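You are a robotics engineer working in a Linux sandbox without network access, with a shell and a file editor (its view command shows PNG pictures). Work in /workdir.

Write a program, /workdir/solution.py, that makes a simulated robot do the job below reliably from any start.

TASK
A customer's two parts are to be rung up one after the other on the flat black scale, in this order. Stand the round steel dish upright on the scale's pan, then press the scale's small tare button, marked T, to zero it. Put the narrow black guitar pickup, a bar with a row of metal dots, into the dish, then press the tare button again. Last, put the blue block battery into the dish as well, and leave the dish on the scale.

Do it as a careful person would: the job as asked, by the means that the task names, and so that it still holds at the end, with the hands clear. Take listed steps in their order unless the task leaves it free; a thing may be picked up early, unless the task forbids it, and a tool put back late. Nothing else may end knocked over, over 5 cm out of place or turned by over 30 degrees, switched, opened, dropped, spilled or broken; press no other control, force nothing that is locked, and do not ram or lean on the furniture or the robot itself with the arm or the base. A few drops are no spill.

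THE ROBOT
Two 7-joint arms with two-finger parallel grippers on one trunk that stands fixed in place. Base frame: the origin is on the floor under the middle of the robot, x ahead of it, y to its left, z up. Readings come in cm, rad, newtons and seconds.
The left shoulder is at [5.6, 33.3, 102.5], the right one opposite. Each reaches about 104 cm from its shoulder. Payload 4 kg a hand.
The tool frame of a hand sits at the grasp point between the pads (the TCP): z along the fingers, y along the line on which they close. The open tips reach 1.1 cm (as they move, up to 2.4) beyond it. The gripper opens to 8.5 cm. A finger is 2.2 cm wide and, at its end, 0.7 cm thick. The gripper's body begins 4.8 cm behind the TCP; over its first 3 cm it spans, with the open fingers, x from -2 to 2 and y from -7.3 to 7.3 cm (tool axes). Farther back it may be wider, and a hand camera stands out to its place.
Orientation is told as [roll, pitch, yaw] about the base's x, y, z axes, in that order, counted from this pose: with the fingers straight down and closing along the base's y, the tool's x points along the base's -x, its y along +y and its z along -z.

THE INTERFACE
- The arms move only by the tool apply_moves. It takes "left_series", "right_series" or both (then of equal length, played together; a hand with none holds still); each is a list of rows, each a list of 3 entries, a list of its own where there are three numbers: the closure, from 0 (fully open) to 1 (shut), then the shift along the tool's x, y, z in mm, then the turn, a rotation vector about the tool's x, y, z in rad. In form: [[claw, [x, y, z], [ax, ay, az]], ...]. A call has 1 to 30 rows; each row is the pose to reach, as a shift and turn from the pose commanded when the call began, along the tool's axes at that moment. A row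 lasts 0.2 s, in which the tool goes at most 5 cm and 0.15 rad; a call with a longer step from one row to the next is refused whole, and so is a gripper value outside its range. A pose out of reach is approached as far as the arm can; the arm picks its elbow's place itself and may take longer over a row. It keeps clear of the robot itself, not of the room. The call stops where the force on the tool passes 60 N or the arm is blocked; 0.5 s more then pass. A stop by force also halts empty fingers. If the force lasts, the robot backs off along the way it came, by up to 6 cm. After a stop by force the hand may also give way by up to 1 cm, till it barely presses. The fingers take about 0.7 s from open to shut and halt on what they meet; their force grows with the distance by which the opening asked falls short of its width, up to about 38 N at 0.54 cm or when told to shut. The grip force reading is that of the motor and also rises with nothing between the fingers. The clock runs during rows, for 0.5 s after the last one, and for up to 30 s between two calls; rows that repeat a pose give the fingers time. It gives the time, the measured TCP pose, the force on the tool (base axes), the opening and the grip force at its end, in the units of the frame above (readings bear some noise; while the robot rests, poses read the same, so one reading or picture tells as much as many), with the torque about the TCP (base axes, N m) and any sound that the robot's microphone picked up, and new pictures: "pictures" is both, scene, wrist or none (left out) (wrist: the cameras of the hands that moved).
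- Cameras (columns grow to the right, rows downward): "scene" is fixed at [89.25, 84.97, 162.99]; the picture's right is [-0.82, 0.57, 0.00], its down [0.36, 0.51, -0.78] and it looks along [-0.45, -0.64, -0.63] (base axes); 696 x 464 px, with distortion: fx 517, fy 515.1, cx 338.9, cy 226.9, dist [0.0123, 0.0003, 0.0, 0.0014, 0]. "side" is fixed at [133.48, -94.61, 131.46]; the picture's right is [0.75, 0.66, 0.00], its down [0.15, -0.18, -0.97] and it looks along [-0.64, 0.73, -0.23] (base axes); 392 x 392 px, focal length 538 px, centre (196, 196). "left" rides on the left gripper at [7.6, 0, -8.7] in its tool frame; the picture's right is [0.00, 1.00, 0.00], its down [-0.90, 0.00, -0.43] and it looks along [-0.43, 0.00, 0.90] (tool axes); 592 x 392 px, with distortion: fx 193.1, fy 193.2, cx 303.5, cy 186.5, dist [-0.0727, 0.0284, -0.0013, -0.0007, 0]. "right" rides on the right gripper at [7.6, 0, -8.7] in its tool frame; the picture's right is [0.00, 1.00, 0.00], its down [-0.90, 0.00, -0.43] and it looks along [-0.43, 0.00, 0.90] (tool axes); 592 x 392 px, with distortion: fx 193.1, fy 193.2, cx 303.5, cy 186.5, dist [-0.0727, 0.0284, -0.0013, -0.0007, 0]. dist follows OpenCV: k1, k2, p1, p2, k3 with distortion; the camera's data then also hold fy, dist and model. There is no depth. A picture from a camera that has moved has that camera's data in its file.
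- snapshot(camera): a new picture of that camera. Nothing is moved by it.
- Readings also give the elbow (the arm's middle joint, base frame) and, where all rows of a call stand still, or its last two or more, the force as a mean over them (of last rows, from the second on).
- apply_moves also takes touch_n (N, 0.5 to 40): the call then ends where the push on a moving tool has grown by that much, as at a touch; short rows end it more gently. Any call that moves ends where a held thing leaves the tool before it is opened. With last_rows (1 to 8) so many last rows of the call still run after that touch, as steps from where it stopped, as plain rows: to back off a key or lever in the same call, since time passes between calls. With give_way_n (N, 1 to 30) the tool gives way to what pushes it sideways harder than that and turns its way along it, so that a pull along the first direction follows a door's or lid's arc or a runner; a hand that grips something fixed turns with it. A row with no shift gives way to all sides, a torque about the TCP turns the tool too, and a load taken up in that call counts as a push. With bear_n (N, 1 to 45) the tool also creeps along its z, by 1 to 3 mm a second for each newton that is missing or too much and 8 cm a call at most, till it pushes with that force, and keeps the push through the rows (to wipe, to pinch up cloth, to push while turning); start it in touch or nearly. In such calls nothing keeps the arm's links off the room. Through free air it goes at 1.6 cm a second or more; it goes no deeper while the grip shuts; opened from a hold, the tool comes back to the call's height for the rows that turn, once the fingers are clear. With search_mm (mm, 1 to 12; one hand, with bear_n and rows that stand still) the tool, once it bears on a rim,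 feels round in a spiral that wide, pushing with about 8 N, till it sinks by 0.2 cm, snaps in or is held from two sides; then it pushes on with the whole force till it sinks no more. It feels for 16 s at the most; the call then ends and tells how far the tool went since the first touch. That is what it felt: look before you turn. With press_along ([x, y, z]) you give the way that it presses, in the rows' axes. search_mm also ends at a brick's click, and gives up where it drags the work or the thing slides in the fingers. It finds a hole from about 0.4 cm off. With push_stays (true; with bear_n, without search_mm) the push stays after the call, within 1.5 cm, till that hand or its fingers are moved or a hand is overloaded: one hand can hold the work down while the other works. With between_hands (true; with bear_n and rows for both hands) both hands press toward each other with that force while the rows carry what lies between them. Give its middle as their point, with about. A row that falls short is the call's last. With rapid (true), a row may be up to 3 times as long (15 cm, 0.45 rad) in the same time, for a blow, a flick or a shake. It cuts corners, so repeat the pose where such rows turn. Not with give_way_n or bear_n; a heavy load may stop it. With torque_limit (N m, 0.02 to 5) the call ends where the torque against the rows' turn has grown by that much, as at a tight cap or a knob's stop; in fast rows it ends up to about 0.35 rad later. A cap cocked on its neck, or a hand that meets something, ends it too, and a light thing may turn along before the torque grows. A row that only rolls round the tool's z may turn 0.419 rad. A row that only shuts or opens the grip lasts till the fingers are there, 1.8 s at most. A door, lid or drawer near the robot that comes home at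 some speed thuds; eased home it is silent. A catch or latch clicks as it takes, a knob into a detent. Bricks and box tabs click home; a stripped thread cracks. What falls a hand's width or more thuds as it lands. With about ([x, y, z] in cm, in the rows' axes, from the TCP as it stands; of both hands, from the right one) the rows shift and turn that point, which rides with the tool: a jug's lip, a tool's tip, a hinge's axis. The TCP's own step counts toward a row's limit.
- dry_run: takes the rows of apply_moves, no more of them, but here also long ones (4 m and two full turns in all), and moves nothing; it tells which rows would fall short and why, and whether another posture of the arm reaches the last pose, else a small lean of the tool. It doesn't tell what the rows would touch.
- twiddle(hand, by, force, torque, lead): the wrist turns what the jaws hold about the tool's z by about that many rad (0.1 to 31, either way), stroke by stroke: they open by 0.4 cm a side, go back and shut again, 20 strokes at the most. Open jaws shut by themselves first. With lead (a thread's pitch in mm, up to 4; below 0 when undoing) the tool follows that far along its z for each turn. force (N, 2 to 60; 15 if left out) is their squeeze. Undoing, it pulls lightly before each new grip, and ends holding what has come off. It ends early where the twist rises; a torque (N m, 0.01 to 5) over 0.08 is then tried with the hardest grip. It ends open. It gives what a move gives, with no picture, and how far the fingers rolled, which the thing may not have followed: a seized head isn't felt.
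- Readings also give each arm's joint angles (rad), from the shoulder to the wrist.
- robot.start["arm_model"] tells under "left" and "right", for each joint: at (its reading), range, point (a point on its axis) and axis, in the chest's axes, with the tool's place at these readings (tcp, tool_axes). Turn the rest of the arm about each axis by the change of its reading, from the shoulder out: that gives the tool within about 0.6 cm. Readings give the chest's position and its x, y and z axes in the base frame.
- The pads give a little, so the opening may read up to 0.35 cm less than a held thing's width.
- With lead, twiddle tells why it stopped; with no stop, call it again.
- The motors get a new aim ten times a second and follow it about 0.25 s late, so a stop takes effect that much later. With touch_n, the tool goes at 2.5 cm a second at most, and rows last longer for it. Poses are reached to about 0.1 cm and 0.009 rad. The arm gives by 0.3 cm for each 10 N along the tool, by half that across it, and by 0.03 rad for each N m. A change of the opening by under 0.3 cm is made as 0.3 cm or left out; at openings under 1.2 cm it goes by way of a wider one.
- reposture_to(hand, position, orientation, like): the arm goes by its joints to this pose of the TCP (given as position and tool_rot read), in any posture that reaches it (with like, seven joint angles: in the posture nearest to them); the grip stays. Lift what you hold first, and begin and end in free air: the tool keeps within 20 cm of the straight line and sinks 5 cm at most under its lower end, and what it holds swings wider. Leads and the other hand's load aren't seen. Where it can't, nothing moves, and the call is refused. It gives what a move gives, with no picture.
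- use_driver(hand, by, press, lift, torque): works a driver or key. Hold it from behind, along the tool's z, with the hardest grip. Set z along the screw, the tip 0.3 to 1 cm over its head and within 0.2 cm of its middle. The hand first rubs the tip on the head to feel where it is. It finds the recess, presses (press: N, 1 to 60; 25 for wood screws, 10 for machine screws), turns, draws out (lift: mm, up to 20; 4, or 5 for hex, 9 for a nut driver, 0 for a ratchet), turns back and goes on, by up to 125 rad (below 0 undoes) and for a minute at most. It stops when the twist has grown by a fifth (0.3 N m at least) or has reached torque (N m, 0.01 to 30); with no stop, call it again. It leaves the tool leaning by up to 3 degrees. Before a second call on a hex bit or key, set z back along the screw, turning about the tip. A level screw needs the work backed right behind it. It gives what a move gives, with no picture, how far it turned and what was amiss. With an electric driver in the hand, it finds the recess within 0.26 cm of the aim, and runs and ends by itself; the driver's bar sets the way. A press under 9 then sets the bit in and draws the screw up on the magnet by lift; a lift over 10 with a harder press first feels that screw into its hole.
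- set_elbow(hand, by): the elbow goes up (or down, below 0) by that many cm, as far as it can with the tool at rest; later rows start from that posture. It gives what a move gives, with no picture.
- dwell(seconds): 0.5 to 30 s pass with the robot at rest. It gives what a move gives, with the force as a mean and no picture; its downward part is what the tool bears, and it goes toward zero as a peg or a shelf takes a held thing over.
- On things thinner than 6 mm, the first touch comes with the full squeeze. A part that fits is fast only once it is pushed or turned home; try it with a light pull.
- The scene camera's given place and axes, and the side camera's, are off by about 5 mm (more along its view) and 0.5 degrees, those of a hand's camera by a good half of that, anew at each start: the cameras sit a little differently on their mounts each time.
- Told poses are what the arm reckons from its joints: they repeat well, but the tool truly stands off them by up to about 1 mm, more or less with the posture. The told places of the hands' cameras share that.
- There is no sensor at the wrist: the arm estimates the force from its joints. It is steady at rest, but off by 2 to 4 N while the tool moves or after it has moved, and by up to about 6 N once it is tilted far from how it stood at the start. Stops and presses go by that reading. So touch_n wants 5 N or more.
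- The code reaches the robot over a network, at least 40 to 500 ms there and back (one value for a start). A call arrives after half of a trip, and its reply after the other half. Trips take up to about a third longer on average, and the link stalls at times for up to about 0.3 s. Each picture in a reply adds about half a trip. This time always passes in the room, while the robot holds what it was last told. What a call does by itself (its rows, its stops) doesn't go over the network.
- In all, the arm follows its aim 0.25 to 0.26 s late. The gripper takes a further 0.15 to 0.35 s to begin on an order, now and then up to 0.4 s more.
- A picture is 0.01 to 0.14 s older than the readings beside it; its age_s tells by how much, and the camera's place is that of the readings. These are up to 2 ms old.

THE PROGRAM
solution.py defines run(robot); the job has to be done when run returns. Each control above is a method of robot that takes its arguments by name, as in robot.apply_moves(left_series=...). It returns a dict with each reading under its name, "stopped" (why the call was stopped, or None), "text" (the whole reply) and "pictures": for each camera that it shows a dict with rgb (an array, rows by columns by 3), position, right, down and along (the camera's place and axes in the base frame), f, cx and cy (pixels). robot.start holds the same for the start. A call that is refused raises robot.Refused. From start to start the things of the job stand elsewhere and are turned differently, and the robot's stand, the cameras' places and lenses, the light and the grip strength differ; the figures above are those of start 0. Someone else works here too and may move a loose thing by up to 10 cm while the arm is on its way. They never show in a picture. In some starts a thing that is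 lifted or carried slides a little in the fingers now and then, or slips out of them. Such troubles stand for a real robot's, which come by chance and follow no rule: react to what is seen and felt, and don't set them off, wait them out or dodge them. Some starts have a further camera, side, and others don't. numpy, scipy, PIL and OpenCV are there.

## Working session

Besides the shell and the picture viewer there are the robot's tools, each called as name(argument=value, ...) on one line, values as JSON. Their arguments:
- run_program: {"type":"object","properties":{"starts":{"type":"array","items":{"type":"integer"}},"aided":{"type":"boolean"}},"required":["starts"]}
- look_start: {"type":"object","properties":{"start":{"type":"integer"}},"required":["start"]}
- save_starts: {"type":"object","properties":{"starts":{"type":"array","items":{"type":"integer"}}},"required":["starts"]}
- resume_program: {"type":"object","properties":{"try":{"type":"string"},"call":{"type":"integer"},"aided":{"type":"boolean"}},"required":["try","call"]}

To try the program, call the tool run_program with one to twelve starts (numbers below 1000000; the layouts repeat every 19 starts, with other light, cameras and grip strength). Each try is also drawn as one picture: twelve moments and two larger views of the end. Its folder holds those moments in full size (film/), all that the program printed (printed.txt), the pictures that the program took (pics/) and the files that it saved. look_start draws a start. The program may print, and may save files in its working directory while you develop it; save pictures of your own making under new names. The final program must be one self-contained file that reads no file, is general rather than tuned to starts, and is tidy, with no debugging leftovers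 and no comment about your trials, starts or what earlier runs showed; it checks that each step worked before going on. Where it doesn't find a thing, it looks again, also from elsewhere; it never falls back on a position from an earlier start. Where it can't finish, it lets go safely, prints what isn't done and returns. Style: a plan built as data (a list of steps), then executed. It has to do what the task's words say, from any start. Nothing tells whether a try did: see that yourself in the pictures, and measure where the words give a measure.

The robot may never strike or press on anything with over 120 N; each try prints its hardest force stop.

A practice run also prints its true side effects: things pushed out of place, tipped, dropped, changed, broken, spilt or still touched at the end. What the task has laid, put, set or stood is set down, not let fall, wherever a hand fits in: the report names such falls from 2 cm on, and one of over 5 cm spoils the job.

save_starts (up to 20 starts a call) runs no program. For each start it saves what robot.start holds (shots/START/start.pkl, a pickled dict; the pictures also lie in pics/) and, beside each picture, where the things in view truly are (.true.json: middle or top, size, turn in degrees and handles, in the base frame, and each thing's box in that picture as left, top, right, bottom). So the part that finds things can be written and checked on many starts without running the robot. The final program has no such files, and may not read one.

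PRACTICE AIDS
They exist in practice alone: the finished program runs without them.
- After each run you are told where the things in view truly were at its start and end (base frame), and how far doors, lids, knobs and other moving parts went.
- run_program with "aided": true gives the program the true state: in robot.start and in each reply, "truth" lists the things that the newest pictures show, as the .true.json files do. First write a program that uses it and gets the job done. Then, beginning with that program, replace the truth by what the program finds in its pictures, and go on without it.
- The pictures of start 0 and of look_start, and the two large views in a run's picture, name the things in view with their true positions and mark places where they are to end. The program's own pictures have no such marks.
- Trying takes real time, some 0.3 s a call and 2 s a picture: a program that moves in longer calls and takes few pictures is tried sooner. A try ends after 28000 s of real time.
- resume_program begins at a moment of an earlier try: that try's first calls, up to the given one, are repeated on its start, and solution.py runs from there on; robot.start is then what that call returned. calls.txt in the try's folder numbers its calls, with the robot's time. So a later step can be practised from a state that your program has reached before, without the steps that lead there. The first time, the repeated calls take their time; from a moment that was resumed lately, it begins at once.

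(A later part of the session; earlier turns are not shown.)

```bash
cd /workdir; cat dev/shim.py; cat dev/build.sh; cat dev/brief.py; sh dev/build.sh; ls runs | tail -5
```

```text
# ---- development shim ----
import pickle as _pickle, builtins as _b, traceback as _tb, time as _time
np.set_printoptions(precision=2, suppress=True, linewidth=220)
_OUT = open('dbg.txt', 'w'); _LOG = []; _J = {}
def _p(*a): _b.print(*a, file=_OUT, flush=True)
def _fmt(v):
    if isinstance(v, Box): return f'Box({v.xy} y{np.degrees(v.yaw):.0f} z{v.z:.2f} {v.size})'
    if isinstance(v, Dish): return f'Dish({v.xy} z{v.z:.2f} {v.slope})'
    if isinstance(v, Grasp): return f'Grasp({np.array(v.offset)} d{v.depth:.2f} t{v.tilt:.2f} o{v.opening:.1f})'
    if isinstance(v, Arm): return v.side
    if isinstance(v, View): return f'view{v.index}'
    if isinstance(v, (float, np.floating)): return f'{v:.2f}'
    if isinstance(v, (tuple, list)): return '(' + ', '.join(_fmt(x) for x in v) + ')'
    return str(v)
def _trace(owner, name, args=True, skip=1):
    f = owner[name] if isinstance(owner, dict) else getattr(owner, name)
    def g(*a, **k):
        r = f(*a, **k)
        _p(f'  {name}', _fmt(a[skip:]) if args is True else _fmt([a[i] for i in args]), '->', _fmt(r))
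        return r
    if isinstance(owner, dict): owner[name] = g
    else: setattr(owner, name, g)
for _n in ('find', 'still_there', 'dish_grasp', 'part_grasp', 'spot_in_dish', 'pick', 'carry', 'lower', 'press_button', 'press_pose', 'drag_clear', 'weighed_in'):
    if hasattr(Job, _n): _trace(Job, _n, (1, 2) if _n in ('find', 'pick', 'carry', 'spot_in_dish', 'part_grasp') else True)
_trace(Arm, 'feel_to', (0,)); _trace(globals(), 'text_length', (0,))
_trace(globals(), 'fit_part', (0, 1)); 
_fd = fit_dish
def fit_dish(*a):
    r = _fd(*a)
    if r[1] > 0.3: _p('    fit_dish', _fmt(a[0]), _fmt(r))
    return r
_view = Arm.view
def _view2(self):
    r = self.robot.snapshot(camera=self.side); pic = r['pictures'][self.side]
    v = View(pic, self.pose, self.opening); v.index = len(_LOG)
    _LOG.append((self.side, pic, self.pose, self.opening, r.get('truth')))
    _p(f'view{v.index}', self.side, self.pose, self.opening, [(t['name'][-7:], t.get('centre') or t.get('top'), t.get('yaw'), t.get('tilt')) for t in r.get('truth') or [] if t['name'][-7:] in ('ts dish', ' pickup', 'battery', 'ale pan')])
    return v
Arm.view = _view2
_apply = Arm.apply
def _apply2(self, rows, **o):
    s = _apply(self, rows, **o)
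    _J.setdefault(self.side, []).append(self.reading('joint angles'))
    if 'out of reach' in self.reply['text']: _p('    REACH', [l for l in self.reply['text'].split('\n') if 'out of reach' in l])
    if s or self.reply.get('heard') or len(rows) == 1:
        _p('   ', self.side, len(rows), self.pose, 'w', self.opening, 'F', self.reading('contact_force'), 'STOP' if s else '', (s or '')[:75], self.reply.get('heard') or '')
    return s
Arm.apply = _apply2
_move = Arm.move
def _move2(self, *goals, **o):
    s = _move(self, *goals, **o)
    e = self.pose - goals[-1]
    if not self.reply['stopped'] and (np.abs(e[:3]).max() > 0.35 or np.abs(e[3:]).max() > 0.03): _p('    SHORT', self.side, goals[-1], e)
    return s
Arm.move = _move2
for _n in {s[1] for s in PLAN}:
    def _w(f, n):
        def g(self, *a, **k):
            _p('STEP', n, a, k, 'clock', max(x.reply['clock'] for x in self.arms)); return f(self, *a, **k)
        return g
    setattr(Job, _n, _w(getattr(Job, _n), _n))
_run = run
def run(robot):
    try:
        _run(robot)
    except Exception:
        _p(_tb.format_exc()); raise
    finally:
        for k, j in _J.items(): _p('JOINTS', k, np.min(j, 0), np.max(j, 0))
        _pickle.dump(_J, open('joints.pkl', 'wb'))
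        _pickle.dump(_LOG, open('log.pkl', 'wb'))
#!/bin/sh
# usage: build.sh [final | extra files...]
cd /workdir
if [ "$1" = final ]; then cp dev/main.py solution.py; else cat dev/main.py dev/shim.py "$@" > solution.py; fi
python -m py_compile solution.py && rm -rf __pycache__
"""Short digest of a try's dbg.txt."""
import sys,re,glob
for pat in sys.argv[1:]:
  for d in sorted(glob.glob('runs/'+pat), key=lambda s:(s[:8],int(s.split('start')[1]))):
    L=open(d+'/dbg.txt').read().split('\n')
    out=[]
    for l in L:
        if l.startswith('STEP'): out.append('| '+l.split()[1][:5]+'@'+l.split()[-1].split('.')[0])
        elif l.startswith('  pick'): out.append('pick' if 'True' in l else 'PICK-NO')
        elif l.startswith('  carry') and 'False' in l: out.append('DROP')
        elif 'still_there' in l and 'False' in l: out.append('GONE')
        elif 'press_button' in l: out.append('click' if 'True' in l else 'NOCLICK')
        elif 'text_length' in l: out.append('t'+l.split()[-1])
        elif 'feel_to' in l: out.append('f'+l.split()[-1])
        elif 'SHORT' in l: out.append('SHORT')
        elif 'REACH' in l: out.append('REACH')
        elif l.startswith('STAGE'): out.append('<'+l.split()[2][:4]+l.split()[3]+'>')
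        elif 'weighed_in' in l: out.append('w+' if 'True' in l else 'w-')
        elif 'part_grasp' in l: out.append('r'+l.split()[-1][:-2])
        elif 'drag' in l: out.append('DRAG')
        elif l.startswith('  find') and l.endswith('None'): out.append('no-'+l.split(',')[1].split(')')[0].strip()[:4]+'('+l.split('view')[1].split(',')[0]+')')
        elif 'STOP' in l and 'changed by as much' not in l: out.append('STOP['+l.split('STOP')[1][30:75].strip()+']')
        elif 'Traceback' in l: out.append('CRASH')
    print(d[5:], ' '.join(out))
015_start36
015_start37
015_start38
015_start39
015_start40
```

run_program(starts=[100,101,102,103,104,105,106,107,108,109,110,111])

```text
start 100: the program ran to its end; ended at 171 s after 97 calls; force stops 0; side effects: none; picture: runs/016_start100/film.png
truly, at the start (base frame, cm): steel parts dish middle [64.9, 28.2, 92.2], turned 129.0 degrees; kitchen scale pan top [69.8, -5.0, 91.9], turned -90.0 degrees; kitchen scale tare button middle [59.4, -10.5, 92.0], slid to -0.0 (shut 0.0, open 0.2); spare guitar pickup middle [59.0, -32.3, 90.9], turned -69.0 degrees; block battery middle [78.4, -23.9, 92.5], turned -64.0 degrees; kitchen scale middle [68.0, -5.0, 91.0], turned -90.0 degrees
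truly, at the end (base frame, cm): steel parts dish middle [70.1, -4.7, 94.0], turned 104.0 degrees; kitchen scale pan top [69.8, -5.0, 91.9], turned -90.0 degrees; kitchen scale tare button middle [59.4, -10.5, 92.0], slid to -0.0 (shut 0.0, open 0.2); spare guitar pickup middle [69.3, -3.0, 94.1], turned 24.0 degrees; block battery middle [71.3, -7.2, 95.7], turned -113.0 degrees; kitchen scale middle [68.0, -5.0, 91.0], turned -90.0 degrees; loose guitar neck middle [82.4, 46.5, 91.2], turned -89.0 degrees
truly, parts that move: kitchen scale tare button slides from 0 (shut) to 2 (open) mm: -0 at the start, -0 to 1.5 on the way, -0 at the end; white jig wire turns from -8 (shut) to 22 (open) degrees: 12 at the start, 12 to 12 on the way, 12 at the end; guitar polish bottle trigger turns from 0 (shut) to 20 (open) degrees: -0 at the start, -0 to -0 on the way, -0 at the end
Done: both parts are in the dish on the scale, which was tared before each.

start 101: the program ran to its end; ended at 151 s after 84 calls; force stops 0; side effects: none; picture: runs/016_start101/film.png
truly, at the start (base frame, cm): steel parts dish middle [64.6, 30.0, 92.2], turned -170.0 degrees; kitchen scale pan top [69.8, 0.0, 91.9], turned -90.0 degrees; kitchen scale tare button middle [59.4, -5.5, 92.0], slid to -0.0 (shut 0.0, open 0.2); spare guitar pickup middle [76.4, -31.6, 90.9], turned -69.0 degrees; block battery middle [67.6, -31.2, 92.5], turned 166.0 degrees
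truly, at the end (base frame, cm): steel parts dish middle [69.8, 0.1, 94.0], turned 165.0 degrees; kitchen scale pan top [69.8, 0.0, 91.9], turned -90.0 degrees; kitchen scale tare button middle [59.4, -5.5, 92.0], slid to -0.0 (shut 0.0, open 0.2); spare guitar pickup middle [68.2, 1.7, 94.1], turned 27.0 degrees; block battery middle [70.7, -2.2, 95.7], turned -152.0 degrees; loose guitar neck middle [82.4, 51.5, 91.2], turned -89.0 degrees
truly, parts that move: kitchen scale tare button slides from 0 (shut) to 2 (open) mm: -0 at the start, -0 to 1.6 on the way, -0 at the end; white jig wire turns from -8 (shut) to 22 (open) degrees: 12 at the start, 12 to 12 on the way, 12 at the end
Done: both parts are in the dish on the scale, which was tared before each.

start 102: the program ran to its end; ended at 174 s after 89 calls; force stops 0; side effects: none; picture: runs/016_start102/film.png
truly, at the start (base frame, cm): steel parts dish middle [57.3, 32.8, 92.2], turned 157.0 degrees; kitchen scale pan top [64.8, -5.0, 91.9], turned -90.0 degrees; kitchen scale tare button middle [54.4, -10.5, 92.0], slid to -0.0 (shut 0.0, open 0.2); spare guitar pickup middle [71.7, -39.6, 90.9], turned -159.0 degrees; block battery middle [61.2, -45.1, 92.5], turned -154.0 degrees; kitchen scale middle [63.0, -5.0, 91.0], turned -90.0 degrees
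truly, at the end (base frame, cm): steel parts dish middle [64.9, -5.0, 94.0], turned 124.0 degrees; kitchen scale pan top [64.8, -5.0, 91.9], turned -90.0 degrees; kitchen scale tare button middle [54.4, -10.5, 92.0], slid to -0.0 (shut 0.0, open 0.2); spare guitar pickup middle [63.6, -3.1, 94.1], turned -154.0 degrees; block battery middle [65.8, -7.2, 95.7], turned -155.0 degrees; loose guitar neck middle [77.4, 46.5, 91.2], turned -89.0 degrees; kitchen scale middle [63.0, -5.0, 91.0], turned -90.0 degrees; sanding block middle [83.0, -25.0, 91.6], turned -18.0 degrees; white jig wire middle [84.9, 21.3, 92.0], turned to 12.0 degrees (shut -8.0, open 22.0); potentiometer wiring jig middle [86.5, 25.0, 91.6], turned -81.0 degrees
truly, parts that move: kitchen scale tare button slides from 0 (shut) to 2 (open) mm: -0 at the start, -0 to 1.6 on the way, -0 at the end; white jig wire turns from -8 (shut) to 22 (open) degrees: 12 at the start, 12 to 12 on the way, 12 at the end
Done: both parts are in the dish on the scale, which was tared before each.

start 103: the program ran to its end; ended at 170 s after 95 calls; force stops 0; side effects: none; picture: runs/016_start103/film.png
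truly, at the start (base frame, cm): steel parts dish middle [62.3, 46.8, 92.2], turned -27.0 degrees; kitchen scale pan top [69.8, 5.0, 91.9], turned -90.0 degrees; kitchen scale tare button middle [59.4, -0.5, 92.0], slid to -0.0 (shut 0.0, open 0.2); spare guitar pickup middle [56.8, -10.5, 90.9], turned -128.0 degrees; block battery middle [68.7, -23.4, 92.5], turned -122.0 degrees; kitchen scale middle [68.0, 5.0, 91.0], turned -90.0 degrees
truly, at the end (base frame, cm): steel parts dish middle [69.9, 4.4, 94.0], turned -61.0 degrees; kitchen scale pan top [69.8, 5.0, 91.9], turned -90.0 degrees; kitchen scale tare button middle [59.4, -0.5, 92.0], slid to -0.0 (shut 0.0, open 0.2); spare guitar pickup middle [68.4, 6.4, 94.1], turned -149.0 degrees; block battery middle [71.0, 2.6, 95.7], turned -149.0 degrees; kitchen scale middle [68.0, 5.0, 91.0], turned -90.0 degrees
truly, parts that move: kitchen scale tare button slides from 0 (shut) to 2 (open) mm: -0 at the start, -0 to 1.4 on the way, -0 at the end; white jig wire turns from -8 (shut) to 22 (open) degrees: 12 at the start, 12 to 12 on the way, 12 at the end; red pliers handle turns from 0 (shut) to 32 (open) degrees: -0 at the start, -0 to -0 on the way, -0 at the end
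Done: both parts are in the dish on the scale, which was tared before each.

start 104: the program ran to its end; ended at 166 s after 85 calls; force stops 0; side effects: none; picture: runs/016_start104/film.png
truly, at the start (base frame, cm): steel parts dish middle [61.4, 40.0, 92.2], turned 27.0 degrees; kitchen scale pan top [69.8, 0.0, 91.9], turned -90.0 degrees; kitchen scale tare button middle [59.4, -5.5, 92.0], slid to -0.0 (shut 0.0, open 0.2); spare guitar pickup middle [57.3, -25.5, 90.9], turned -4.0 degrees; block battery middle [71.8, -13.7, 92.5], turned 134.0 degrees; kitchen scale middle [68.0, 0.0, 91.0], turned -90.0 degrees
truly, at the end (base frame, cm): steel parts dish middle [69.7, -0.4, 94.0], turned -10.0 degrees; kitchen scale pan top [69.8, 0.0, 91.9], turned -90.0 degrees; kitchen scale tare button middle [59.4, -5.5, 92.0], slid to -0.0 (shut 0.0, open 0.2); spare guitar pickup middle [68.9, 1.5, 94.1], turned 27.0 degrees; block battery middle [71.2, -2.8, 95.7], turned -153.0 degrees; loose guitar neck middle [82.4, 51.5, 91.2], turned -89.0 degrees
truly, parts that move: kitchen scale tare button slides from 0 (shut) to 2 (open) mm: -0 at the start, -0 to 1.6 on the way, -0 at the end; white jig wire turns from -8 (shut) to 22 (open) degrees: 12 at the start, 12 to 12 on the way, 12 at the end
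Done: both parts are in the dish on the scale, which was tared before each.

start 105: the program ran to its end; ended at 165 s after 97 calls; force stops 0; side effects: none; picture: runs/016_start105/film.png
truly, at the start (base frame, cm): steel parts dish middle [70.2, 45.8, 92.2], turned 31.0 degrees; kitchen scale pan top [74.8, 0.0, 91.9], turned -90.0 degrees; kitchen scale tare button middle [64.4, -5.5, 92.0], slid to -0.0 (shut 0.0, open 0.2); spare guitar pickup middle [79.8, -27.5, 90.9], turned 141.0 degrees; block battery middle [66.9, -30.5, 92.5], turned -55.0 degrees; kitchen scale middle [73.0, 0.0, 91.0], turned -90.0 degrees
truly, at the end (base frame, cm): steel parts dish middle [74.8, 0.0, 94.0], turned -9.0 degrees; kitchen scale pan top [74.8, 0.0, 91.9], turned -90.0 degrees; kitchen scale tare button middle [64.4, -5.5, 92.0], slid to -0.0 (shut 0.0, open 0.2); spare guitar pickup middle [73.5, 1.9, 94.1], turned -154.0 degrees; block battery middle [75.9, -2.2, 95.7], turned 26.0 degrees
truly, parts that move: kitchen scale tare button slides from 0 (shut) to 2 (open) mm: -0 at the start, -0 to 1.4 on the way, -0 at the end; white jig wire turns from -8 (shut) to 22 (open) degrees: 12 at the start, 12 to 12 on the way, 12 at the end
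Done: both parts are in the dish on the scale, which was tared before each.

start 106: the program ran to its end; ended at 153 s after 86 calls; force stops 0; side effects: none; picture: runs/016_start106/film.png
truly, at the start (base frame, cm): steel parts dish middle [68.3, 35.4, 92.2], turned -140.0 degrees; kitchen scale pan top [74.8, 0.0, 91.9], turned -90.0 degrees; kitchen scale tare button middle [64.4, -5.5, 92.0], slid to -0.0 (shut 0.0, open 0.2); spare guitar pickup middle [64.4, -31.2, 90.9], turned 20.0 degrees; block battery middle [82.7, -41.0, 92.5], turned -9.0 degrees; kitchen scale middle [73.0, 0.0, 91.0], turned -90.0 degrees
truly, at the end (base frame, cm): steel parts dish middle [75.0, -0.1, 94.0], turned -167.0 degrees; kitchen scale pan top [74.8, 0.0, 91.9], turned -90.0 degrees; kitchen scale tare button middle [64.4, -5.5, 92.0], slid to -0.0 (shut 0.0, open 0.2); spare guitar pickup middle [73.9, 1.7, 94.1], turned 26.0 degrees; block battery middle [76.3, -2.4, 95.7], turned 25.0 degrees
truly, parts that move: kitchen scale tare button slides from 0 (shut) to 2 (open) mm: -0 at the start, -0 to 1.5 on the way, -0 at the end; white jig wire turns from -8 (shut) to 22 (open) degrees: 12 at the start, 12 to 12 on the way, 12 at the end
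Done: both parts are in the dish on the scale, which was tared before each.

start 107: the program ran to its end; ended at 179 s after 85 calls; force stops 0; side effects: none; picture: runs/016_start107/film.png
truly, at the start (base frame, cm): steel parts dish middle [64.9, 24.4, 92.2], turned 9.0 degrees; kitchen scale pan top [69.8, -5.0, 91.9], turned -90.0 degrees; kitchen scale tare button middle [59.4, -10.5, 92.0], slid to -0.0 (shut 0.0, open 0.2); spare guitar pickup middle [59.5, -44.2, 90.9], turned -84.0 degrees; block battery middle [62.7, -37.3, 92.5], turned 177.0 degrees; kitchen scale middle [68.0, -5.0, 91.0], turned -90.0 degrees
truly, at the end (base frame, cm): steel parts dish middle [69.4, -5.5, 94.0], turned -18.0 degrees; kitchen scale pan top [69.8, -5.0, 91.9], turned -90.0 degrees; kitchen scale tare button middle [59.4, -10.5, 92.0], slid to -0.0 (shut 0.0, open 0.2); spare guitar pickup middle [68.1, -3.6, 94.1], turned 24.0 degrees; block battery middle [70.4, -7.8, 95.7], turned -156.0 degrees; kitchen scale middle [68.0, -5.0, 91.0], turned -90.0 degrees; loose guitar neck middle [82.4, 46.5, 91.2], turned -89.0 degrees
truly, parts that move: kitchen scale tare button slides from 0 (shut) to 2 (open) mm: -0 at the start, -0 to 1.6 on the way, -0 at the end; white jig wire turns from -8 (shut) to 22 (open) degrees: 12 at the start, 12 to 12 on the way, 12 at the end
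Done: both parts are in the dish on the scale, which was tared before each.

start 108: the program ran to its end; ended at 190 s after 85 calls; force stops 0; side effects: none; picture: runs/016_start108/film.png
truly, at the start (base frame, cm): steel parts dish middle [64.3, 44.9, 92.2], turned 5.0 degrees; kitchen scale pan top [69.8, 5.0, 91.9], turned -90.0 degrees; kitchen scale tare button middle [59.4, -0.5, 92.0], slid to -0.0 (shut 0.0, open 0.2); spare guitar pickup middle [75.8, -22.2, 90.9], turned -135.0 degrees; block battery middle [76.0, -8.2, 92.5], turned -139.0 degrees; kitchen scale middle [68.0, 5.0, 91.0], turned -90.0 degrees
truly, at the end (base frame, cm): steel parts dish middle [69.5, 4.8, 94.0], turned -36.0 degrees; kitchen scale pan top [69.8, 5.0, 91.9], turned -90.0 degrees; kitchen scale tare button middle [59.4, -0.5, 92.0], slid to -0.0 (shut 0.0, open 0.2); spare guitar pickup middle [68.4, 6.5, 94.1], turned -149.0 degrees; block battery middle [70.9, 2.1, 95.7], turned -149.0 degrees; kitchen scale middle [68.0, 5.0, 91.0], turned -90.0 degrees
truly, parts that move: kitchen scale tare button slides from 0 (shut) to 2 (open) mm: -0 at the start, -0 to 1.5 on the way, -0 at the end; white jig wire turns from -8 (shut) to 22 (open) degrees: 12 at the start, 12 to 12 on the way, 12 at the end
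Done: both parts are in the dish on the scale, which was tared before each.

start 109: the program ran to its end; ended at 166 s after 86 calls; force stops 0; side effects: none; picture: runs/016_start109/film.png
truly, at the start (base frame, cm): steel parts dish middle [62.0, 41.1, 92.2], turned 158.0 degrees; kitchen scale pan top [69.8, 0.0, 91.9], turned -90.0 degrees; kitchen scale tare button middle [59.4, -5.5, 92.0], slid to -0.0 (shut 0.0, open 0.2); spare guitar pickup middle [73.2, -14.5, 90.9], turned -68.0 degrees; block battery middle [57.5, -41.0, 92.5], turned -149.0 degrees; kitchen scale middle [68.0, 0.0, 91.0], turned -90.0 degrees
truly, at the end (base frame, cm): steel parts dish middle [69.5, -0.5, 94.0], turned 122.0 degrees; kitchen scale pan top [69.8, 0.0, 91.9], turned -90.0 degrees; kitchen scale tare button middle [59.4, -5.5, 92.0], slid to -0.0 (shut 0.0, open 0.2); spare guitar pickup middle [68.5, 1.0, 94.1], turned 27.0 degrees; block battery middle [70.7, -2.8, 95.7], turned -153.0 degrees; loose guitar neck middle [82.4, 51.5, 91.2], turned -89.0 degrees
truly, parts that move: kitchen scale tare button slides from 0 (shut) to 2 (open) mm: -0 at the start, -0 to 1.5 on the way, -0 at the end; white jig wire turns from -8 (shut) to 22 (open) degrees: 12 at the start, 12 to 12 on the way, 12 at the end
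Done: both parts are in the dish on the scale, which was tared before each.

start 110: the program ran to its end; ended at 172 s after 89 calls; force stops 0; side effects: none; picture: runs/016_start110/film.png
truly, at the start (base frame, cm): steel parts dish middle [63.9, 42.2, 92.2], turned 51.0 degrees; kitchen scale pan top [69.8, 0.0, 91.9], turned -90.0 degrees; kitchen scale tare button middle [59.4, -5.5, 92.0], slid to -0.0 (shut 0.0, open 0.2); spare guitar pickup middle [58.5, -33.5, 90.9], turned 8.0 degrees; block battery middle [65.8, -41.6, 92.5], turned -124.0 degrees; kitchen scale middle [68.0, 0.0, 91.0], turned -90.0 degrees
truly, at the end (base frame, cm): steel parts dish middle [70.1, -0.2, 94.0], turned 12.0 degrees; kitchen scale pan top [69.8, 0.0, 91.9], turned -90.0 degrees; kitchen scale tare button middle [59.4, -5.5, 92.0], slid to -0.0 (shut 0.0, open 0.2); spare guitar pickup middle [68.8, 1.5, 94.1], turned 27.0 degrees; block battery middle [71.3, -2.3, 95.7], turned -153.0 degrees; loose guitar neck middle [82.4, 51.5, 91.2], turned -89.0 degrees
truly, parts that move: kitchen scale tare button slides from 0 (shut) to 2 (open) mm: -0 at the start, -0 to 1.5 on the way, -0 at the end; white jig wire turns from -8 (shut) to 22 (open) degrees: 12 at the start, 12 to 12 on the way, 12 at the end
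Done: both parts are in the dish on the scale, which was tared before each.

start 111: the program ran to its end; ended at 192 s after 86 calls; force stops 0; side effects: none; picture: runs/016_start111/film.png
truly, at the start (base frame, cm): steel parts dish middle [63.0, 28.6, 92.2], turned 94.0 degrees; kitchen scale pan top [69.8, 0.0, 91.9], turned -90.0 degrees; kitchen scale tare button middle [59.4, -5.5, 92.0], slid to -0.0 (shut 0.0, open 0.2); spare guitar pickup middle [72.6, -38.3, 90.9], turned -84.0 degrees; block battery middle [63.4, -47.1, 92.5], turned 134.0 degrees
truly, at the end (base frame, cm): steel parts dish middle [69.8, 0.1, 94.0], turned 73.0 degrees; kitchen scale pan top [69.8, 0.0, 91.9], turned -90.0 degrees; kitchen scale tare button middle [59.4, -5.5, 92.0], slid to -0.0 (shut 0.0, open 0.2); spare guitar pickup middle [68.6, 2.0, 94.1], turned 28.0 degrees; block battery middle [71.0, -2.0, 95.7], turned -152.0 degrees; loose guitar neck middle [82.4, 51.5, 91.2], turned -89.0 degrees
truly, parts that move: kitchen scale tare button slides from 0 (shut) to 2 (open) mm: -0 at the start, -0 to 1.5 on the way, -0 at the end; white jig wire turns from -8 (shut) to 22 (open) degrees: 12 at the start, 12 to 12 on the way, 12 at the end
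Done: both parts are in the dish on the scale, which was tared before each.
```

```bash
cd /workdir; python dev/brief.py '016*'
```

```text
016_start100 | surve@0 | stand@15 f0.08 pick f1.21 | tare@54 f1.11 click t3.00 | put_i@75 r13.1 f0.05 GONE PICK-NO r19.9 f0.15 pick f1.23 t4.00 w+ | tare@121 f0.99 click t3.00 | put_i@137 no-scal(22) r4.7 f0.08 pick f1.27 t4.15 w+ | check@165 t4.15
016_start101 | surve@0 | stand@16 f0.08 pick f1.24 | tare@52 f1.09 click t2.90 | put_i@73 r1.4 f0.16 pick f1.25 t3.90 w+ | tare@102 f1.02 click t2.90 | put_i@118 r14.7 f0.03 pick f1.51 t4.15 w+ | check@145 t4.05
016_start102 | surve@0 | stand@16 f0.09 pick f1.28 | tare@58 f1.06 click t2.95 | put_i@81 r7.6 f0.03 pick f1.29 t3.95 w+ | tare@114 f0.99 click t2.95 | put_i@131 r24.6 f0.08 pick f2.87 t4.15 w+ | check@167 t4.15
016_start103 | surve@0 | stand@16 GONE PICK-NO f0.09 pick f1.30 | tare@74 f1.12 click t2.95 | put_i@95 no-scal(15) r4.3 f0.05 pick f1.37 t3.95 w+ | tare@120 f1.01 click t2.95 | put_i@136 r16.6 f0.06 pick f1.18 t4.15 w+ | check@163 t4.15
016_start104 | surve@0 | stand@15 f0.08 pick f1.12 | tare@58 f1.01 click t3.00 | put_i@80 r9.7 f0.04 pick f1.54 t4.00 w+ | tare@111 f1.02 click t2.95 | put_i@128 r1.1 f0.08 pick f1.31 t4.20 w+ | check@159 t4.15
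016_start105 | surve@0 | stand@16 f0.04 pick f1.33 | tare@54 f1.14 click t2.95 | put_i@75 r3.9 f0.06 GONE PICK-NO r4.8 f0.10 pick f1.20 t3.95 w+ | tare@115 f0.96 click t2.95 | put_i@131 r14.3 f0.02 pick f1.56 t4.10 w+ | check@158 t4.15
016_start106 | surve@0 | stand@16 f0.10 pick f1.57 | tare@52 f1.05 click t3.00 | put_i@73 r15.7 f0.04 pick f1.28 t4.00 w+ | tare@101 f0.99 click t3.00 | put_i@117 r24.6 f0.17 pick f1.20 t4.25 w+ | check@146 t4.20
016_start107 | surve@0 | stand@16 f0.03 pick f1.10 | tare@60 f1.11 click t2.90 | put_i@83 r3.0 f0.06 pick f1.39 t3.90 w+ | tare@120 f0.97 click t2.90 | put_i@139 r16.2 f0.08 pick f1.29 t4.10 w+ | check@171 t4.10
016_start108 | surve@0 | stand@15 f0.08 pick f1.20 | tare@65 f1.06 click t2.90 | put_i@91 r9.2 f0.08 pick f1.29 t3.95 w+ | tare@126 f1.00 click t2.95 | put_i@147 no-scal(18) r1.3 f0.02 pick f1.24 t4.10 w+ | check@181 t4.10
016_start109 | surve@0 | stand@16 f0.04 pick f1.25 | tare@58 f1.08 click t2.95 | put_i@80 r1.5 f0.06 pick f1.27 t3.95 w+ | tare@109 f1.01 click t2.90 | put_i@126 r26.3 f0.07 pick f1.30 t4.10 w+ | check@160 t4.10
016_start110 | surve@0 | stand@15 f0.10 pick f1.28 | tare@58 f1.09 click t3.00 | put_i@80 r5.4 f0.04 pick f1.23 t3.95 w+ | tare@113 f1.00 click t2.95 | put_i@130 r29.5 f0.06 pick f1.27 t4.20 w+ | check@165 t4.15
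016_start111 | surve@0 | stand@16 f0.04 pick f1.25 | tare@61 f1.09 click t2.95 | put_i@86 r7.2 f0.06 pick f1.37 t4.00 w+ | tare@124 f1.02 click t2.95 | put_i@144 r31.2 f0.08 pick f1.28 t4.20 w+ | check@183 t4.20
```

View /workdir/runs/016_start100/film.png

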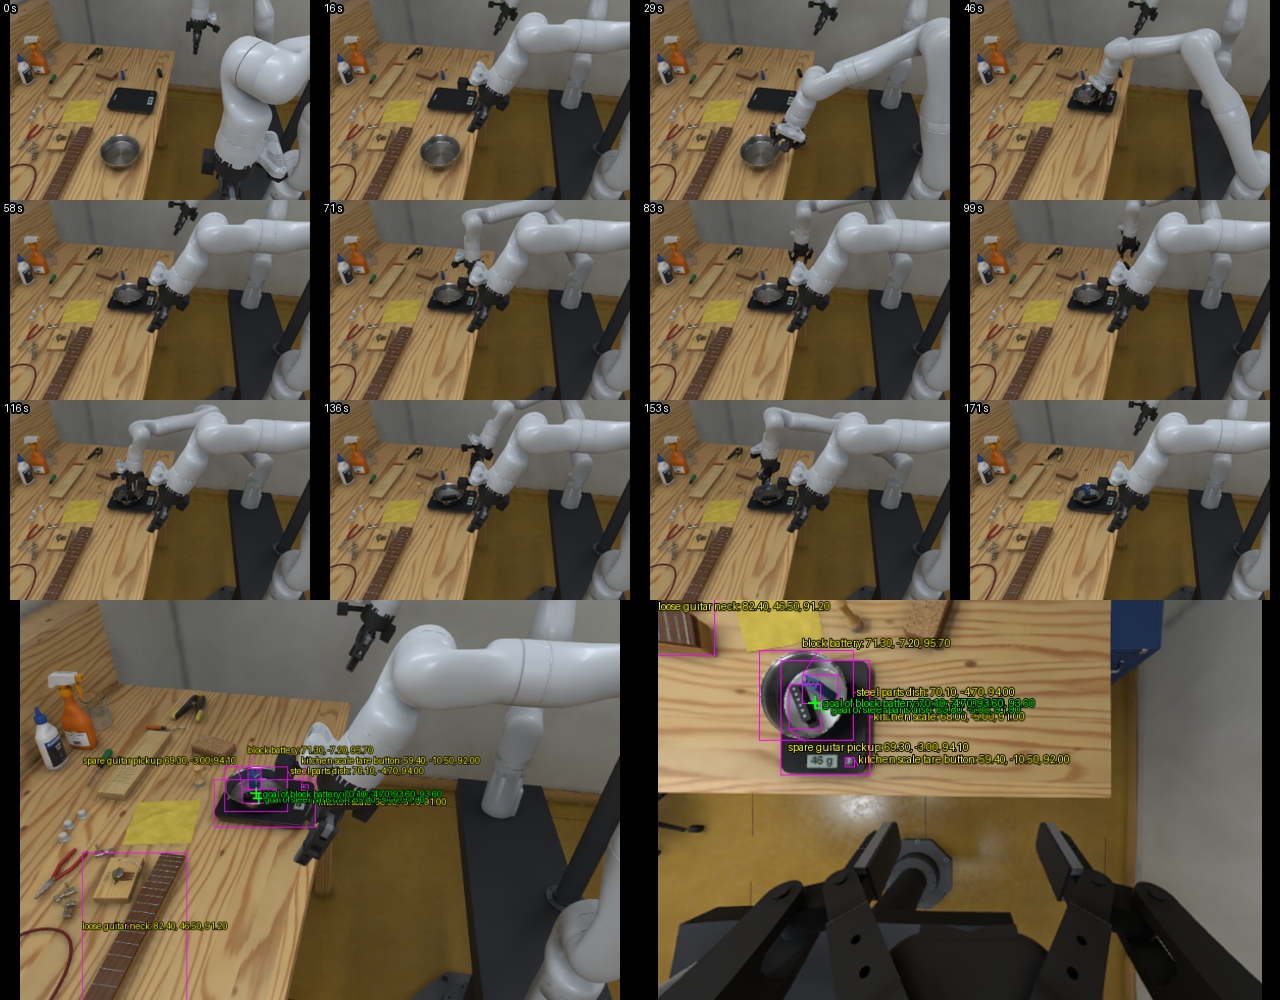

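run_program(starts=[112,113,114,115,116,117,118,119,120,121,122,123])

```text
start 112: the program ran to its end; ended at 152 s after 85 calls; force stops 0; side effects: none; picture: runs/017_start112/film.png
truly, at the start (base frame, cm): steel parts dish middle [54.8, 13.3, 92.2], turned -2.0 degrees; kitchen scale pan top [64.8, -5.0, 91.9], turned -90.0 degrees; kitchen scale tare button middle [54.4, -10.5, 92.0], slid to -0.0 (shut 0.0, open 0.2); spare guitar pickup middle [62.8, -47.6, 90.9], turned -18.0 degrees; block battery middle [51.5, -39.0, 92.5], turned 20.0 degrees; kitchen scale middle [63.0, -5.0, 91.0], turned -90.0 degrees
truly, at the end (base frame, cm): steel parts dish middle [64.6, -5.5, 94.0], turned -15.0 degrees; kitchen scale pan top [64.8, -5.0, 91.9], turned -90.0 degrees; kitchen scale tare button middle [54.4, -10.5, 92.0], slid to -0.0 (shut 0.0, open 0.2); spare guitar pickup middle [63.6, -3.5, 94.1], turned 26.0 degrees; block battery middle [66.0, -7.8, 95.7], turned 25.0 degrees; loose guitar neck middle [77.4, 46.5, 91.2], turned -89.0 degrees; kitchen scale middle [63.0, -5.0, 91.0], turned -90.0 degrees; sanding block middle [83.0, -25.0, 91.6], turned -18.0 degrees; white jig wire middle [84.9, 21.3, 92.0], turned to 12.0 degrees (shut -8.0, open 22.0); potentiometer wiring jig middle [86.5, 25.0, 91.6], turned -81.0 degrees
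truly, parts that move: kitchen scale tare button slides from 0 (shut) to 2 (open) mm: -0 at the start, -0 to 1.6 on the way, -0 at the end; white jig wire turns from -8 (shut) to 22 (open) degrees: 12 at the start, 12 to 12 on the way, 12 at the end
Done: both parts are in the dish on the scale, which was tared before each.

start 113: the program ran to its end; ended at 184 s after 107 calls; force stops 0; side effects: none; picture: runs/017_start113/film.png
truly, at the start (base frame, cm): steel parts dish middle [63.0, 52.2, 92.2], turned -27.0 degrees; kitchen scale pan top [69.8, 5.0, 91.9], turned -90.0 degrees; kitchen scale tare button middle [59.4, -0.5, 92.0], slid to -0.0 (shut 0.0, open 0.2); spare guitar pickup middle [67.0, -20.2, 90.9], turned 88.0 degrees; block battery middle [55.5, -22.5, 92.5], turned 15.0 degrees; kitchen scale middle [68.0, 5.0, 91.0], turned -90.0 degrees
truly, at the end (base frame, cm): steel parts dish middle [69.8, 5.3, 94.0], turned -68.0 degrees; kitchen scale pan top [69.8, 5.0, 91.9], turned -90.0 degrees; kitchen scale tare button middle [59.4, -0.5, 92.0], slid to -0.0 (shut 0.0, open 0.2); spare guitar pickup middle [68.6, 6.7, 94.1], turned 31.0 degrees; block battery middle [70.9, 2.8, 95.7], turned 31.0 degrees; kitchen scale middle [68.0, 5.0, 91.0], turned -90.0 degrees
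truly, parts that move: kitchen scale tare button slides from 0 (shut) to 2 (open) mm: -0 at the start, -0 to 1.5 on the way, -0 at the end; white jig wire turns from -8 (shut) to 22 (open) degrees: 12 at the start, 12 to 12 on the way, 12 at the end
Done: both parts are in the dish on the scale, which was tared before each.

start 114: the program ran to its end; ended at 174 s after 87 calls; force stops 0; side effects: none; picture: runs/017_start114/film.png
truly, at the start (base frame, cm): steel parts dish middle [62.6, 49.3, 92.2], turned -168.0 degrees; kitchen scale pan top [69.8, 5.0, 91.9], turned -90.0 degrees; kitchen scale tare button middle [59.4, -0.5, 92.0], slid to -0.0 (shut 0.0, open 0.2); spare guitar pickup middle [71.0, -14.8, 90.9], turned -15.0 degrees; block battery middle [71.3, -36.4, 92.5], turned 145.0 degrees; kitchen scale middle [68.0, 5.0, 91.0], turned -90.0 degrees
truly, at the end (base frame, cm): steel parts dish middle [69.6, 5.0, 94.0], turned 150.0 degrees; kitchen scale pan top [69.8, 5.0, 91.9], turned -90.0 degrees; kitchen scale tare button middle [59.4, -0.5, 92.0], slid to -0.0 (shut 0.0, open 0.2); spare guitar pickup middle [68.6, 6.7, 94.1], turned 30.0 degrees; block battery middle [71.2, 2.6, 95.7], turned -150.0 degrees; kitchen scale middle [68.0, 5.0, 91.0], turned -90.0 degrees
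truly, parts that move: kitchen scale tare button slides from 0 (shut) to 2 (open) mm: -0 at the start, -0 to 1.5 on the way, -0 at the end; white jig wire turns from -8 (shut) to 22 (open) degrees: 12 at the start, 12 to 12 on the way, 12 at the end
Done: both parts are in the dish on the scale, which was tared before each.

start 115: the program ran to its end; ended at 185 s after 96 calls; force stops 0; side effects: none; picture: runs/017_start115/film.png
truly, at the start (base frame, cm): steel parts dish middle [64.6, 22.3, 92.2], turned -160.0 degrees; kitchen scale pan top [69.8, 0.0, 91.9], turned -90.0 degrees; kitchen scale tare button middle [59.4, -5.5, 92.0], slid to -0.0 (shut 0.0, open 0.2); spare guitar pickup middle [75.0, -17.5, 90.9], turned 31.0 degrees; block battery middle [60.2, -46.7, 92.5], turned 114.0 degrees; kitchen scale middle [68.0, 0.0, 91.0], turned -90.0 degrees
truly, at the end (base frame, cm): steel parts dish middle [69.9, 0.2, 94.0], turned 179.0 degrees; kitchen scale pan top [69.8, 0.0, 91.9], turned -90.0 degrees; kitchen scale tare button middle [59.4, -5.5, 92.0], slid to -0.0 (shut 0.0, open 0.2); spare guitar pickup middle [68.9, 1.9, 94.1], turned 28.0 degrees; block battery middle [71.0, -2.2, 95.7], turned -152.0 degrees; loose guitar neck middle [82.4, 51.5, 91.2], turned -89.0 degrees
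truly, parts that move: kitchen scale tare button slides from 0 (shut) to 2 (open) mm: -0 at the start, -0 to 1.4 on the way, -0 at the end; white jig wire turns from -8 (shut) to 22 (open) degrees: 12 at the start, 12 to 12 on the way, 12 at the end; red pliers handle turns from 0 (shut) to 32 (open) degrees: -0 at the start, -0 to -0 on the way, -0 at the end
Done: both parts are in the dish on the scale, which was tared before each.

start 116: the program ran to its end; ended at 164 s after 86 calls; force stops 0; side effects: none; picture: runs/017_start116/film.png
truly, at the start (base frame, cm): steel parts dish middle [54.8, 25.8, 92.2], turned 8.0 degrees; kitchen scale pan top [64.8, -5.0, 91.9], turned -90.0 degrees; kitchen scale tare button middle [54.4, -10.5, 92.0], slid to -0.0 (shut 0.0, open 0.2); spare guitar pickup middle [60.6, -19.6, 90.9], turned 45.0 degrees; block battery middle [72.4, -40.9, 92.5], turned -39.0 degrees; kitchen scale middle [63.0, -5.0, 91.0], turned -90.0 degrees
truly, at the end (base frame, cm): steel parts dish middle [64.7, -5.4, 94.0], turned -19.0 degrees; kitchen scale pan top [64.8, -5.0, 91.9], turned -90.0 degrees; kitchen scale tare button middle [54.4, -10.5, 92.0], slid to -0.0 (shut 0.0, open 0.2); spare guitar pickup middle [63.8, -3.5, 94.1], turned 25.0 degrees; block battery middle [65.9, -7.7, 95.7], turned 25.0 degrees; loose guitar neck middle [77.4, 46.5, 91.2], turned -89.0 degrees; kitchen scale middle [63.0, -5.0, 91.0], turned -90.0 degrees; sanding block middle [83.0, -25.0, 91.6], turned -18.0 degrees; white jig wire middle [84.9, 21.3, 92.0], turned to 12.0 degrees (shut -8.0, open 22.0); potentiometer wiring jig middle [86.5, 25.0, 91.6], turned -81.0 degrees
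truly, parts that move: kitchen scale tare button slides from 0 (shut) to 2 (open) mm: -0 at the start, -0 to 1.6 on the way, -0 at the end; white jig wire turns from -8 (shut) to 22 (open) degrees: 12 at the start, 12 to 12 on the way, 12 at the end
Done: both parts are in the dish on the scale, which was tared before each.

start 117: the program ran to its end; ended at 158 s after 85 calls; force stops 0; side effects: none; picture: runs/017_start117/film.png
truly, at the start (base frame, cm): steel parts dish middle [68.1, 21.3, 92.2], turned -35.0 degrees; kitchen scale pan top [74.8, -5.0, 91.9], turned -90.0 degrees; kitchen scale tare button middle [64.4, -10.5, 92.0], slid to -0.0 (shut 0.0, open 0.2); spare guitar pickup middle [76.0, -44.8, 90.9], turned 7.0 degrees; block battery middle [66.4, -28.5, 92.5], turned -7.0 degrees
truly, at the end (base frame, cm): steel parts dish middle [75.4, -4.9, 94.0], turned -48.0 degrees; kitchen scale pan top [74.8, -5.0, 91.9], turned -90.0 degrees; kitchen scale tare button middle [64.4, -10.5, 92.0], slid to -0.0 (shut 0.0, open 0.2); spare guitar pickup middle [74.5, -3.1, 94.1], turned 22.0 degrees; block battery middle [76.6, -7.3, 95.7], turned 23.0 degrees; kitchen scale middle [73.0, -5.0, 91.0], turned -90.0 degrees
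truly, parts that move: kitchen scale tare button slides from 0 (shut) to 2 (open) mm: -0 at the start, -0 to 1.5 on the way, -0 at the end; white jig wire turns from -8 (shut) to 22 (open) degrees: 12 at the start, 12 to 12 on the way, 12 at the end; red pliers handle turns from 0 (shut) to 32 (open) degrees: -0 at the start, -0 to -0 on the way, -0 at the end
Done: both parts are in the dish on the scale, which was tared before each.

start 118: the program ran to its end; ended at 171 s after 99 calls; force stops 0; side effects: none; picture: runs/017_start118/film.png
truly, at the start (base frame, cm): steel parts dish middle [68.4, 47.4, 92.2], turned -95.0 degrees; kitchen scale pan top [69.8, 0.0, 91.9], turned -90.0 degrees; kitchen scale tare button middle [59.4, -5.5, 92.0], slid to -0.0 (shut 0.0, open 0.2); spare guitar pickup middle [63.4, -31.5, 90.9], turned -163.0 degrees; block battery middle [56.8, -20.2, 92.5], turned -78.0 degrees; kitchen scale middle [68.0, 0.0, 91.0], turned -90.0 degrees
truly, at the end (base frame, cm): steel parts dish middle [69.3, -0.4, 94.0], turned -139.0 degrees; kitchen scale pan top [69.8, 0.0, 91.9], turned -90.0 degrees; kitchen scale tare button middle [59.4, -5.5, 92.0], slid to -0.0 (shut 0.0, open 0.2); spare guitar pickup middle [68.2, 1.6, 94.1], turned -153.0 degrees; block battery middle [70.7, -2.5, 95.7], turned -153.0 degrees; loose guitar neck middle [82.4, 51.5, 91.2], turned -89.0 degrees
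truly, parts that move: kitchen scale tare button slides from 0 (shut) to 2 (open) mm: -0 at the start, -0 to 1.6 on the way, -0 at the end; white jig wire turns from -8 (shut) to 22 (open) degrees: 12 at the start, 12 to 12 on the way, 12 at the end
Done: both parts are in the dish on the scale, which was tared before each.

start 119: the program ran to its end; ended at 150 s after 84 calls; force stops 0; side effects: none; picture: runs/017_start119/film.png
truly, at the start (base frame, cm): steel parts dish middle [64.9, 28.2, 92.2], turned 129.0 degrees; kitchen scale pan top [69.8, -5.0, 91.9], turned -90.0 degrees; kitchen scale tare button middle [59.4, -10.5, 92.0], slid to -0.0 (shut 0.0, open 0.2); spare guitar pickup middle [59.0, -32.3, 90.9], turned -69.0 degrees; block battery middle [78.4, -23.9, 92.5], turned -64.0 degrees
truly, at the end (base frame, cm): steel parts dish middle [70.3, -4.7, 94.0], turned 106.0 degrees; kitchen scale pan top [69.8, -5.0, 91.9], turned -90.0 degrees; kitchen scale tare button middle [59.4, -10.5, 92.0], slid to -0.0 (shut 0.0, open 0.2); spare guitar pickup middle [69.0, -2.8, 94.1], turned 24.0 degrees; block battery middle [71.5, -7.0, 95.7], turned -66.0 degrees; kitchen scale middle [68.0, -5.0, 91.0], turned -90.0 degrees; loose guitar neck middle [82.4, 46.5, 91.2], turned -89.0 degrees
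truly, parts that move: kitchen scale tare button slides from 0 (shut) to 2 (open) mm: -0 at the start, -0 to 1.5 on the way, -0 at the end; white jig wire turns from -8 (shut) to 22 (open) degrees: 12 at the start, 12 to 12 on the way, 12 at the end
Done: both parts are in the dish on the scale, which was tared before each.

start 120: the program ran to its end; ended at 176 s after 97 calls; force stops 0; side effects: none; picture: runs/017_start120/film.png
truly, at the start (base frame, cm): steel parts dish middle [64.6, 30.0, 92.2], turned -170.0 degrees; kitchen scale pan top [69.8, 0.0, 91.9], turned -90.0 degrees; kitchen scale tare button middle [59.4, -5.5, 92.0], slid to -0.0 (shut 0.0, open 0.2); spare guitar pickup middle [76.4, -31.6, 90.9], turned -69.0 degrees; block battery middle [67.6, -31.2, 92.5], turned 166.0 degrees; kitchen scale middle [68.0, 0.0, 91.0], turned -90.0 degrees
truly, at the end (base frame, cm): steel parts dish middle [69.7, -0.1, 94.0], turned 166.0 degrees; kitchen scale pan top [69.8, 0.0, 91.9], turned -90.0 degrees; kitchen scale tare button middle [59.4, -5.5, 92.0], slid to -0.0 (shut 0.0, open 0.2); spare guitar pickup middle [68.5, 1.7, 94.1], turned 28.0 degrees; block battery middle [71.1, -2.4, 95.7], turned -153.0 degrees; loose guitar neck middle [82.4, 51.5, 91.2], turned -89.0 degrees
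truly, parts that move: kitchen scale tare button slides from 0 (shut) to 2 (open) mm: -0 at the start, -0 to 1.6 on the way, -0 at the end; white jig wire turns from -8 (shut) to 22 (open) degrees: 12 at the start, 12 to 12 on the way, 12 at the end
Done: both parts are in the dish on the scale, which was tared before each.

start 121: the program ran to its end; ended at 174 s after 86 calls; force stops 0; side effects: none; picture: runs/017_start121/film.png
truly, at the start (base frame, cm): steel parts dish middle [57.3, 32.8, 92.2], turned 157.0 degrees; kitchen scale pan top [64.8, -5.0, 91.9], turned -90.0 degrees; kitchen scale tare button middle [54.4, -10.5, 92.0], slid to -0.0 (shut 0.0, open 0.2); spare guitar pickup middle [71.7, -39.6, 90.9], turned -159.0 degrees; block battery middle [61.2, -45.1, 92.5], turned -154.0 degrees; kitchen scale middle [63.0, -5.0, 91.0], turned -90.0 degrees
truly, at the end (base frame, cm): steel parts dish middle [64.9, -4.5, 94.0], turned 125.0 degrees; kitchen scale pan top [64.8, -5.0, 91.9], turned -90.0 degrees; kitchen scale tare button middle [54.4, -10.5, 92.0], slid to -0.0 (shut 0.0, open 0.2); spare guitar pickup middle [63.6, -2.4, 94.1], turned -154.0 degrees; block battery middle [66.0, -6.6, 95.7], turned -154.0 degrees; loose guitar neck middle [77.4, 46.5, 91.2], turned -89.0 degrees; kitchen scale middle [63.0, -5.0, 91.0], turned -90.0 degrees; sanding block middle [83.0, -25.0, 91.6], turned -18.0 degrees; white jig wire middle [84.9, 21.3, 92.0], turned to 12.0 degrees (shut -8.0, open 22.0); potentiometer wiring jig middle [86.5, 25.0, 91.6], turned -81.0 degrees
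truly, parts that move: kitchen scale tare button slides from 0 (shut) to 2 (open) mm: -0 at the start, -0 to 1.5 on the way, -0 at the end; white jig wire turns from -8 (shut) to 22 (open) degrees: 12 at the start, 12 to 12 on the way, 12 at the end; red pliers handle turns from 0 (shut) to 32 (open) degrees: -0 at the start, -0 to -0 on the way, -0 at the end
Done: both parts are in the dish on the scale, which was tared before each.

start 122: the program ran to its end; ended at 154 s after 85 calls; force stops 0; side effects: none; picture: runs/017_start122/film.png
truly, at the start (base frame, cm): steel parts dish middle [62.3, 46.8, 92.2], turned -27.0 degrees; kitchen scale pan top [69.8, 5.0, 91.9], turned -90.0 degrees; kitchen scale tare button middle [59.4, -0.5, 92.0], slid to -0.0 (shut 0.0, open 0.2); spare guitar pickup middle [56.8, -10.5, 90.9], turned -128.0 degrees; block battery middle [68.7, -23.4, 92.5], turned -122.0 degrees; kitchen scale middle [68.0, 5.0, 91.0], turned -90.0 degrees
truly, at the end (base frame, cm): steel parts dish middle [69.8, 4.8, 94.0], turned -63.0 degrees; kitchen scale pan top [69.8, 5.0, 91.9], turned -90.0 degrees; kitchen scale tare button middle [59.4, -0.5, 92.0], slid to -0.0 (shut 0.0, open 0.2); spare guitar pickup middle [68.7, 6.6, 94.1], turned -149.0 degrees; block battery middle [71.1, 2.6, 95.7], turned -149.0 degrees; kitchen scale middle [68.0, 5.0, 91.0], turned -90.0 degrees
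truly, parts that move: kitchen scale tare button slides from 0 (shut) to 2 (open) mm: -0 at the start, -0 to 1.5 on the way, -0 at the end; white jig wire turns from -8 (shut) to 22 (open) degrees: 12 at the start, 12 to 12 on the way, 12 at the end
Done: both parts are in the dish on the scale, which was tared before each.

start 123: the program ran to its end; ended at 149 s after 85 calls; force stops 0; side effects: none; picture: runs/017_start123/film.png
truly, at the start (base frame, cm): steel parts dish middle [61.4, 40.0, 92.2], turned 27.0 degrees; kitchen scale pan top [69.8, 0.0, 91.9], turned -90.0 degrees; kitchen scale tare button middle [59.4, -5.5, 92.0], slid to -0.0 (shut 0.0, open 0.2); spare guitar pickup middle [57.3, -25.5, 90.9], turned -4.0 degrees; block battery middle [71.8, -13.7, 92.5], turned 134.0 degrees; kitchen scale middle [68.0, 0.0, 91.0], turned -90.0 degrees
truly, at the end (base frame, cm): steel parts dish middle [70.0, -0.2, 94.0], turned -6.0 degrees; kitchen scale pan top [69.8, 0.0, 91.9], turned -90.0 degrees; kitchen scale tare button middle [59.4, -5.5, 92.0], slid to -0.0 (shut 0.0, open 0.2); spare guitar pickup middle [69.1, 1.8, 94.1], turned 27.0 degrees; block battery middle [71.2, -2.0, 95.7], turned -152.0 degrees; loose guitar neck middle [82.4, 51.5, 91.2], turned -89.0 degrees
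truly, parts that move: kitchen scale tare button slides from 0 (shut) to 2 (open) mm: -0 at the start, -0 to 1.4 on the way, -0 at the end; white jig wire turns from -8 (shut) to 22 (open) degrees: 12 at the start, 12 to 12 on the way, 12 at the end
Done: both parts are in the dish on the scale, which was tared before each.
```

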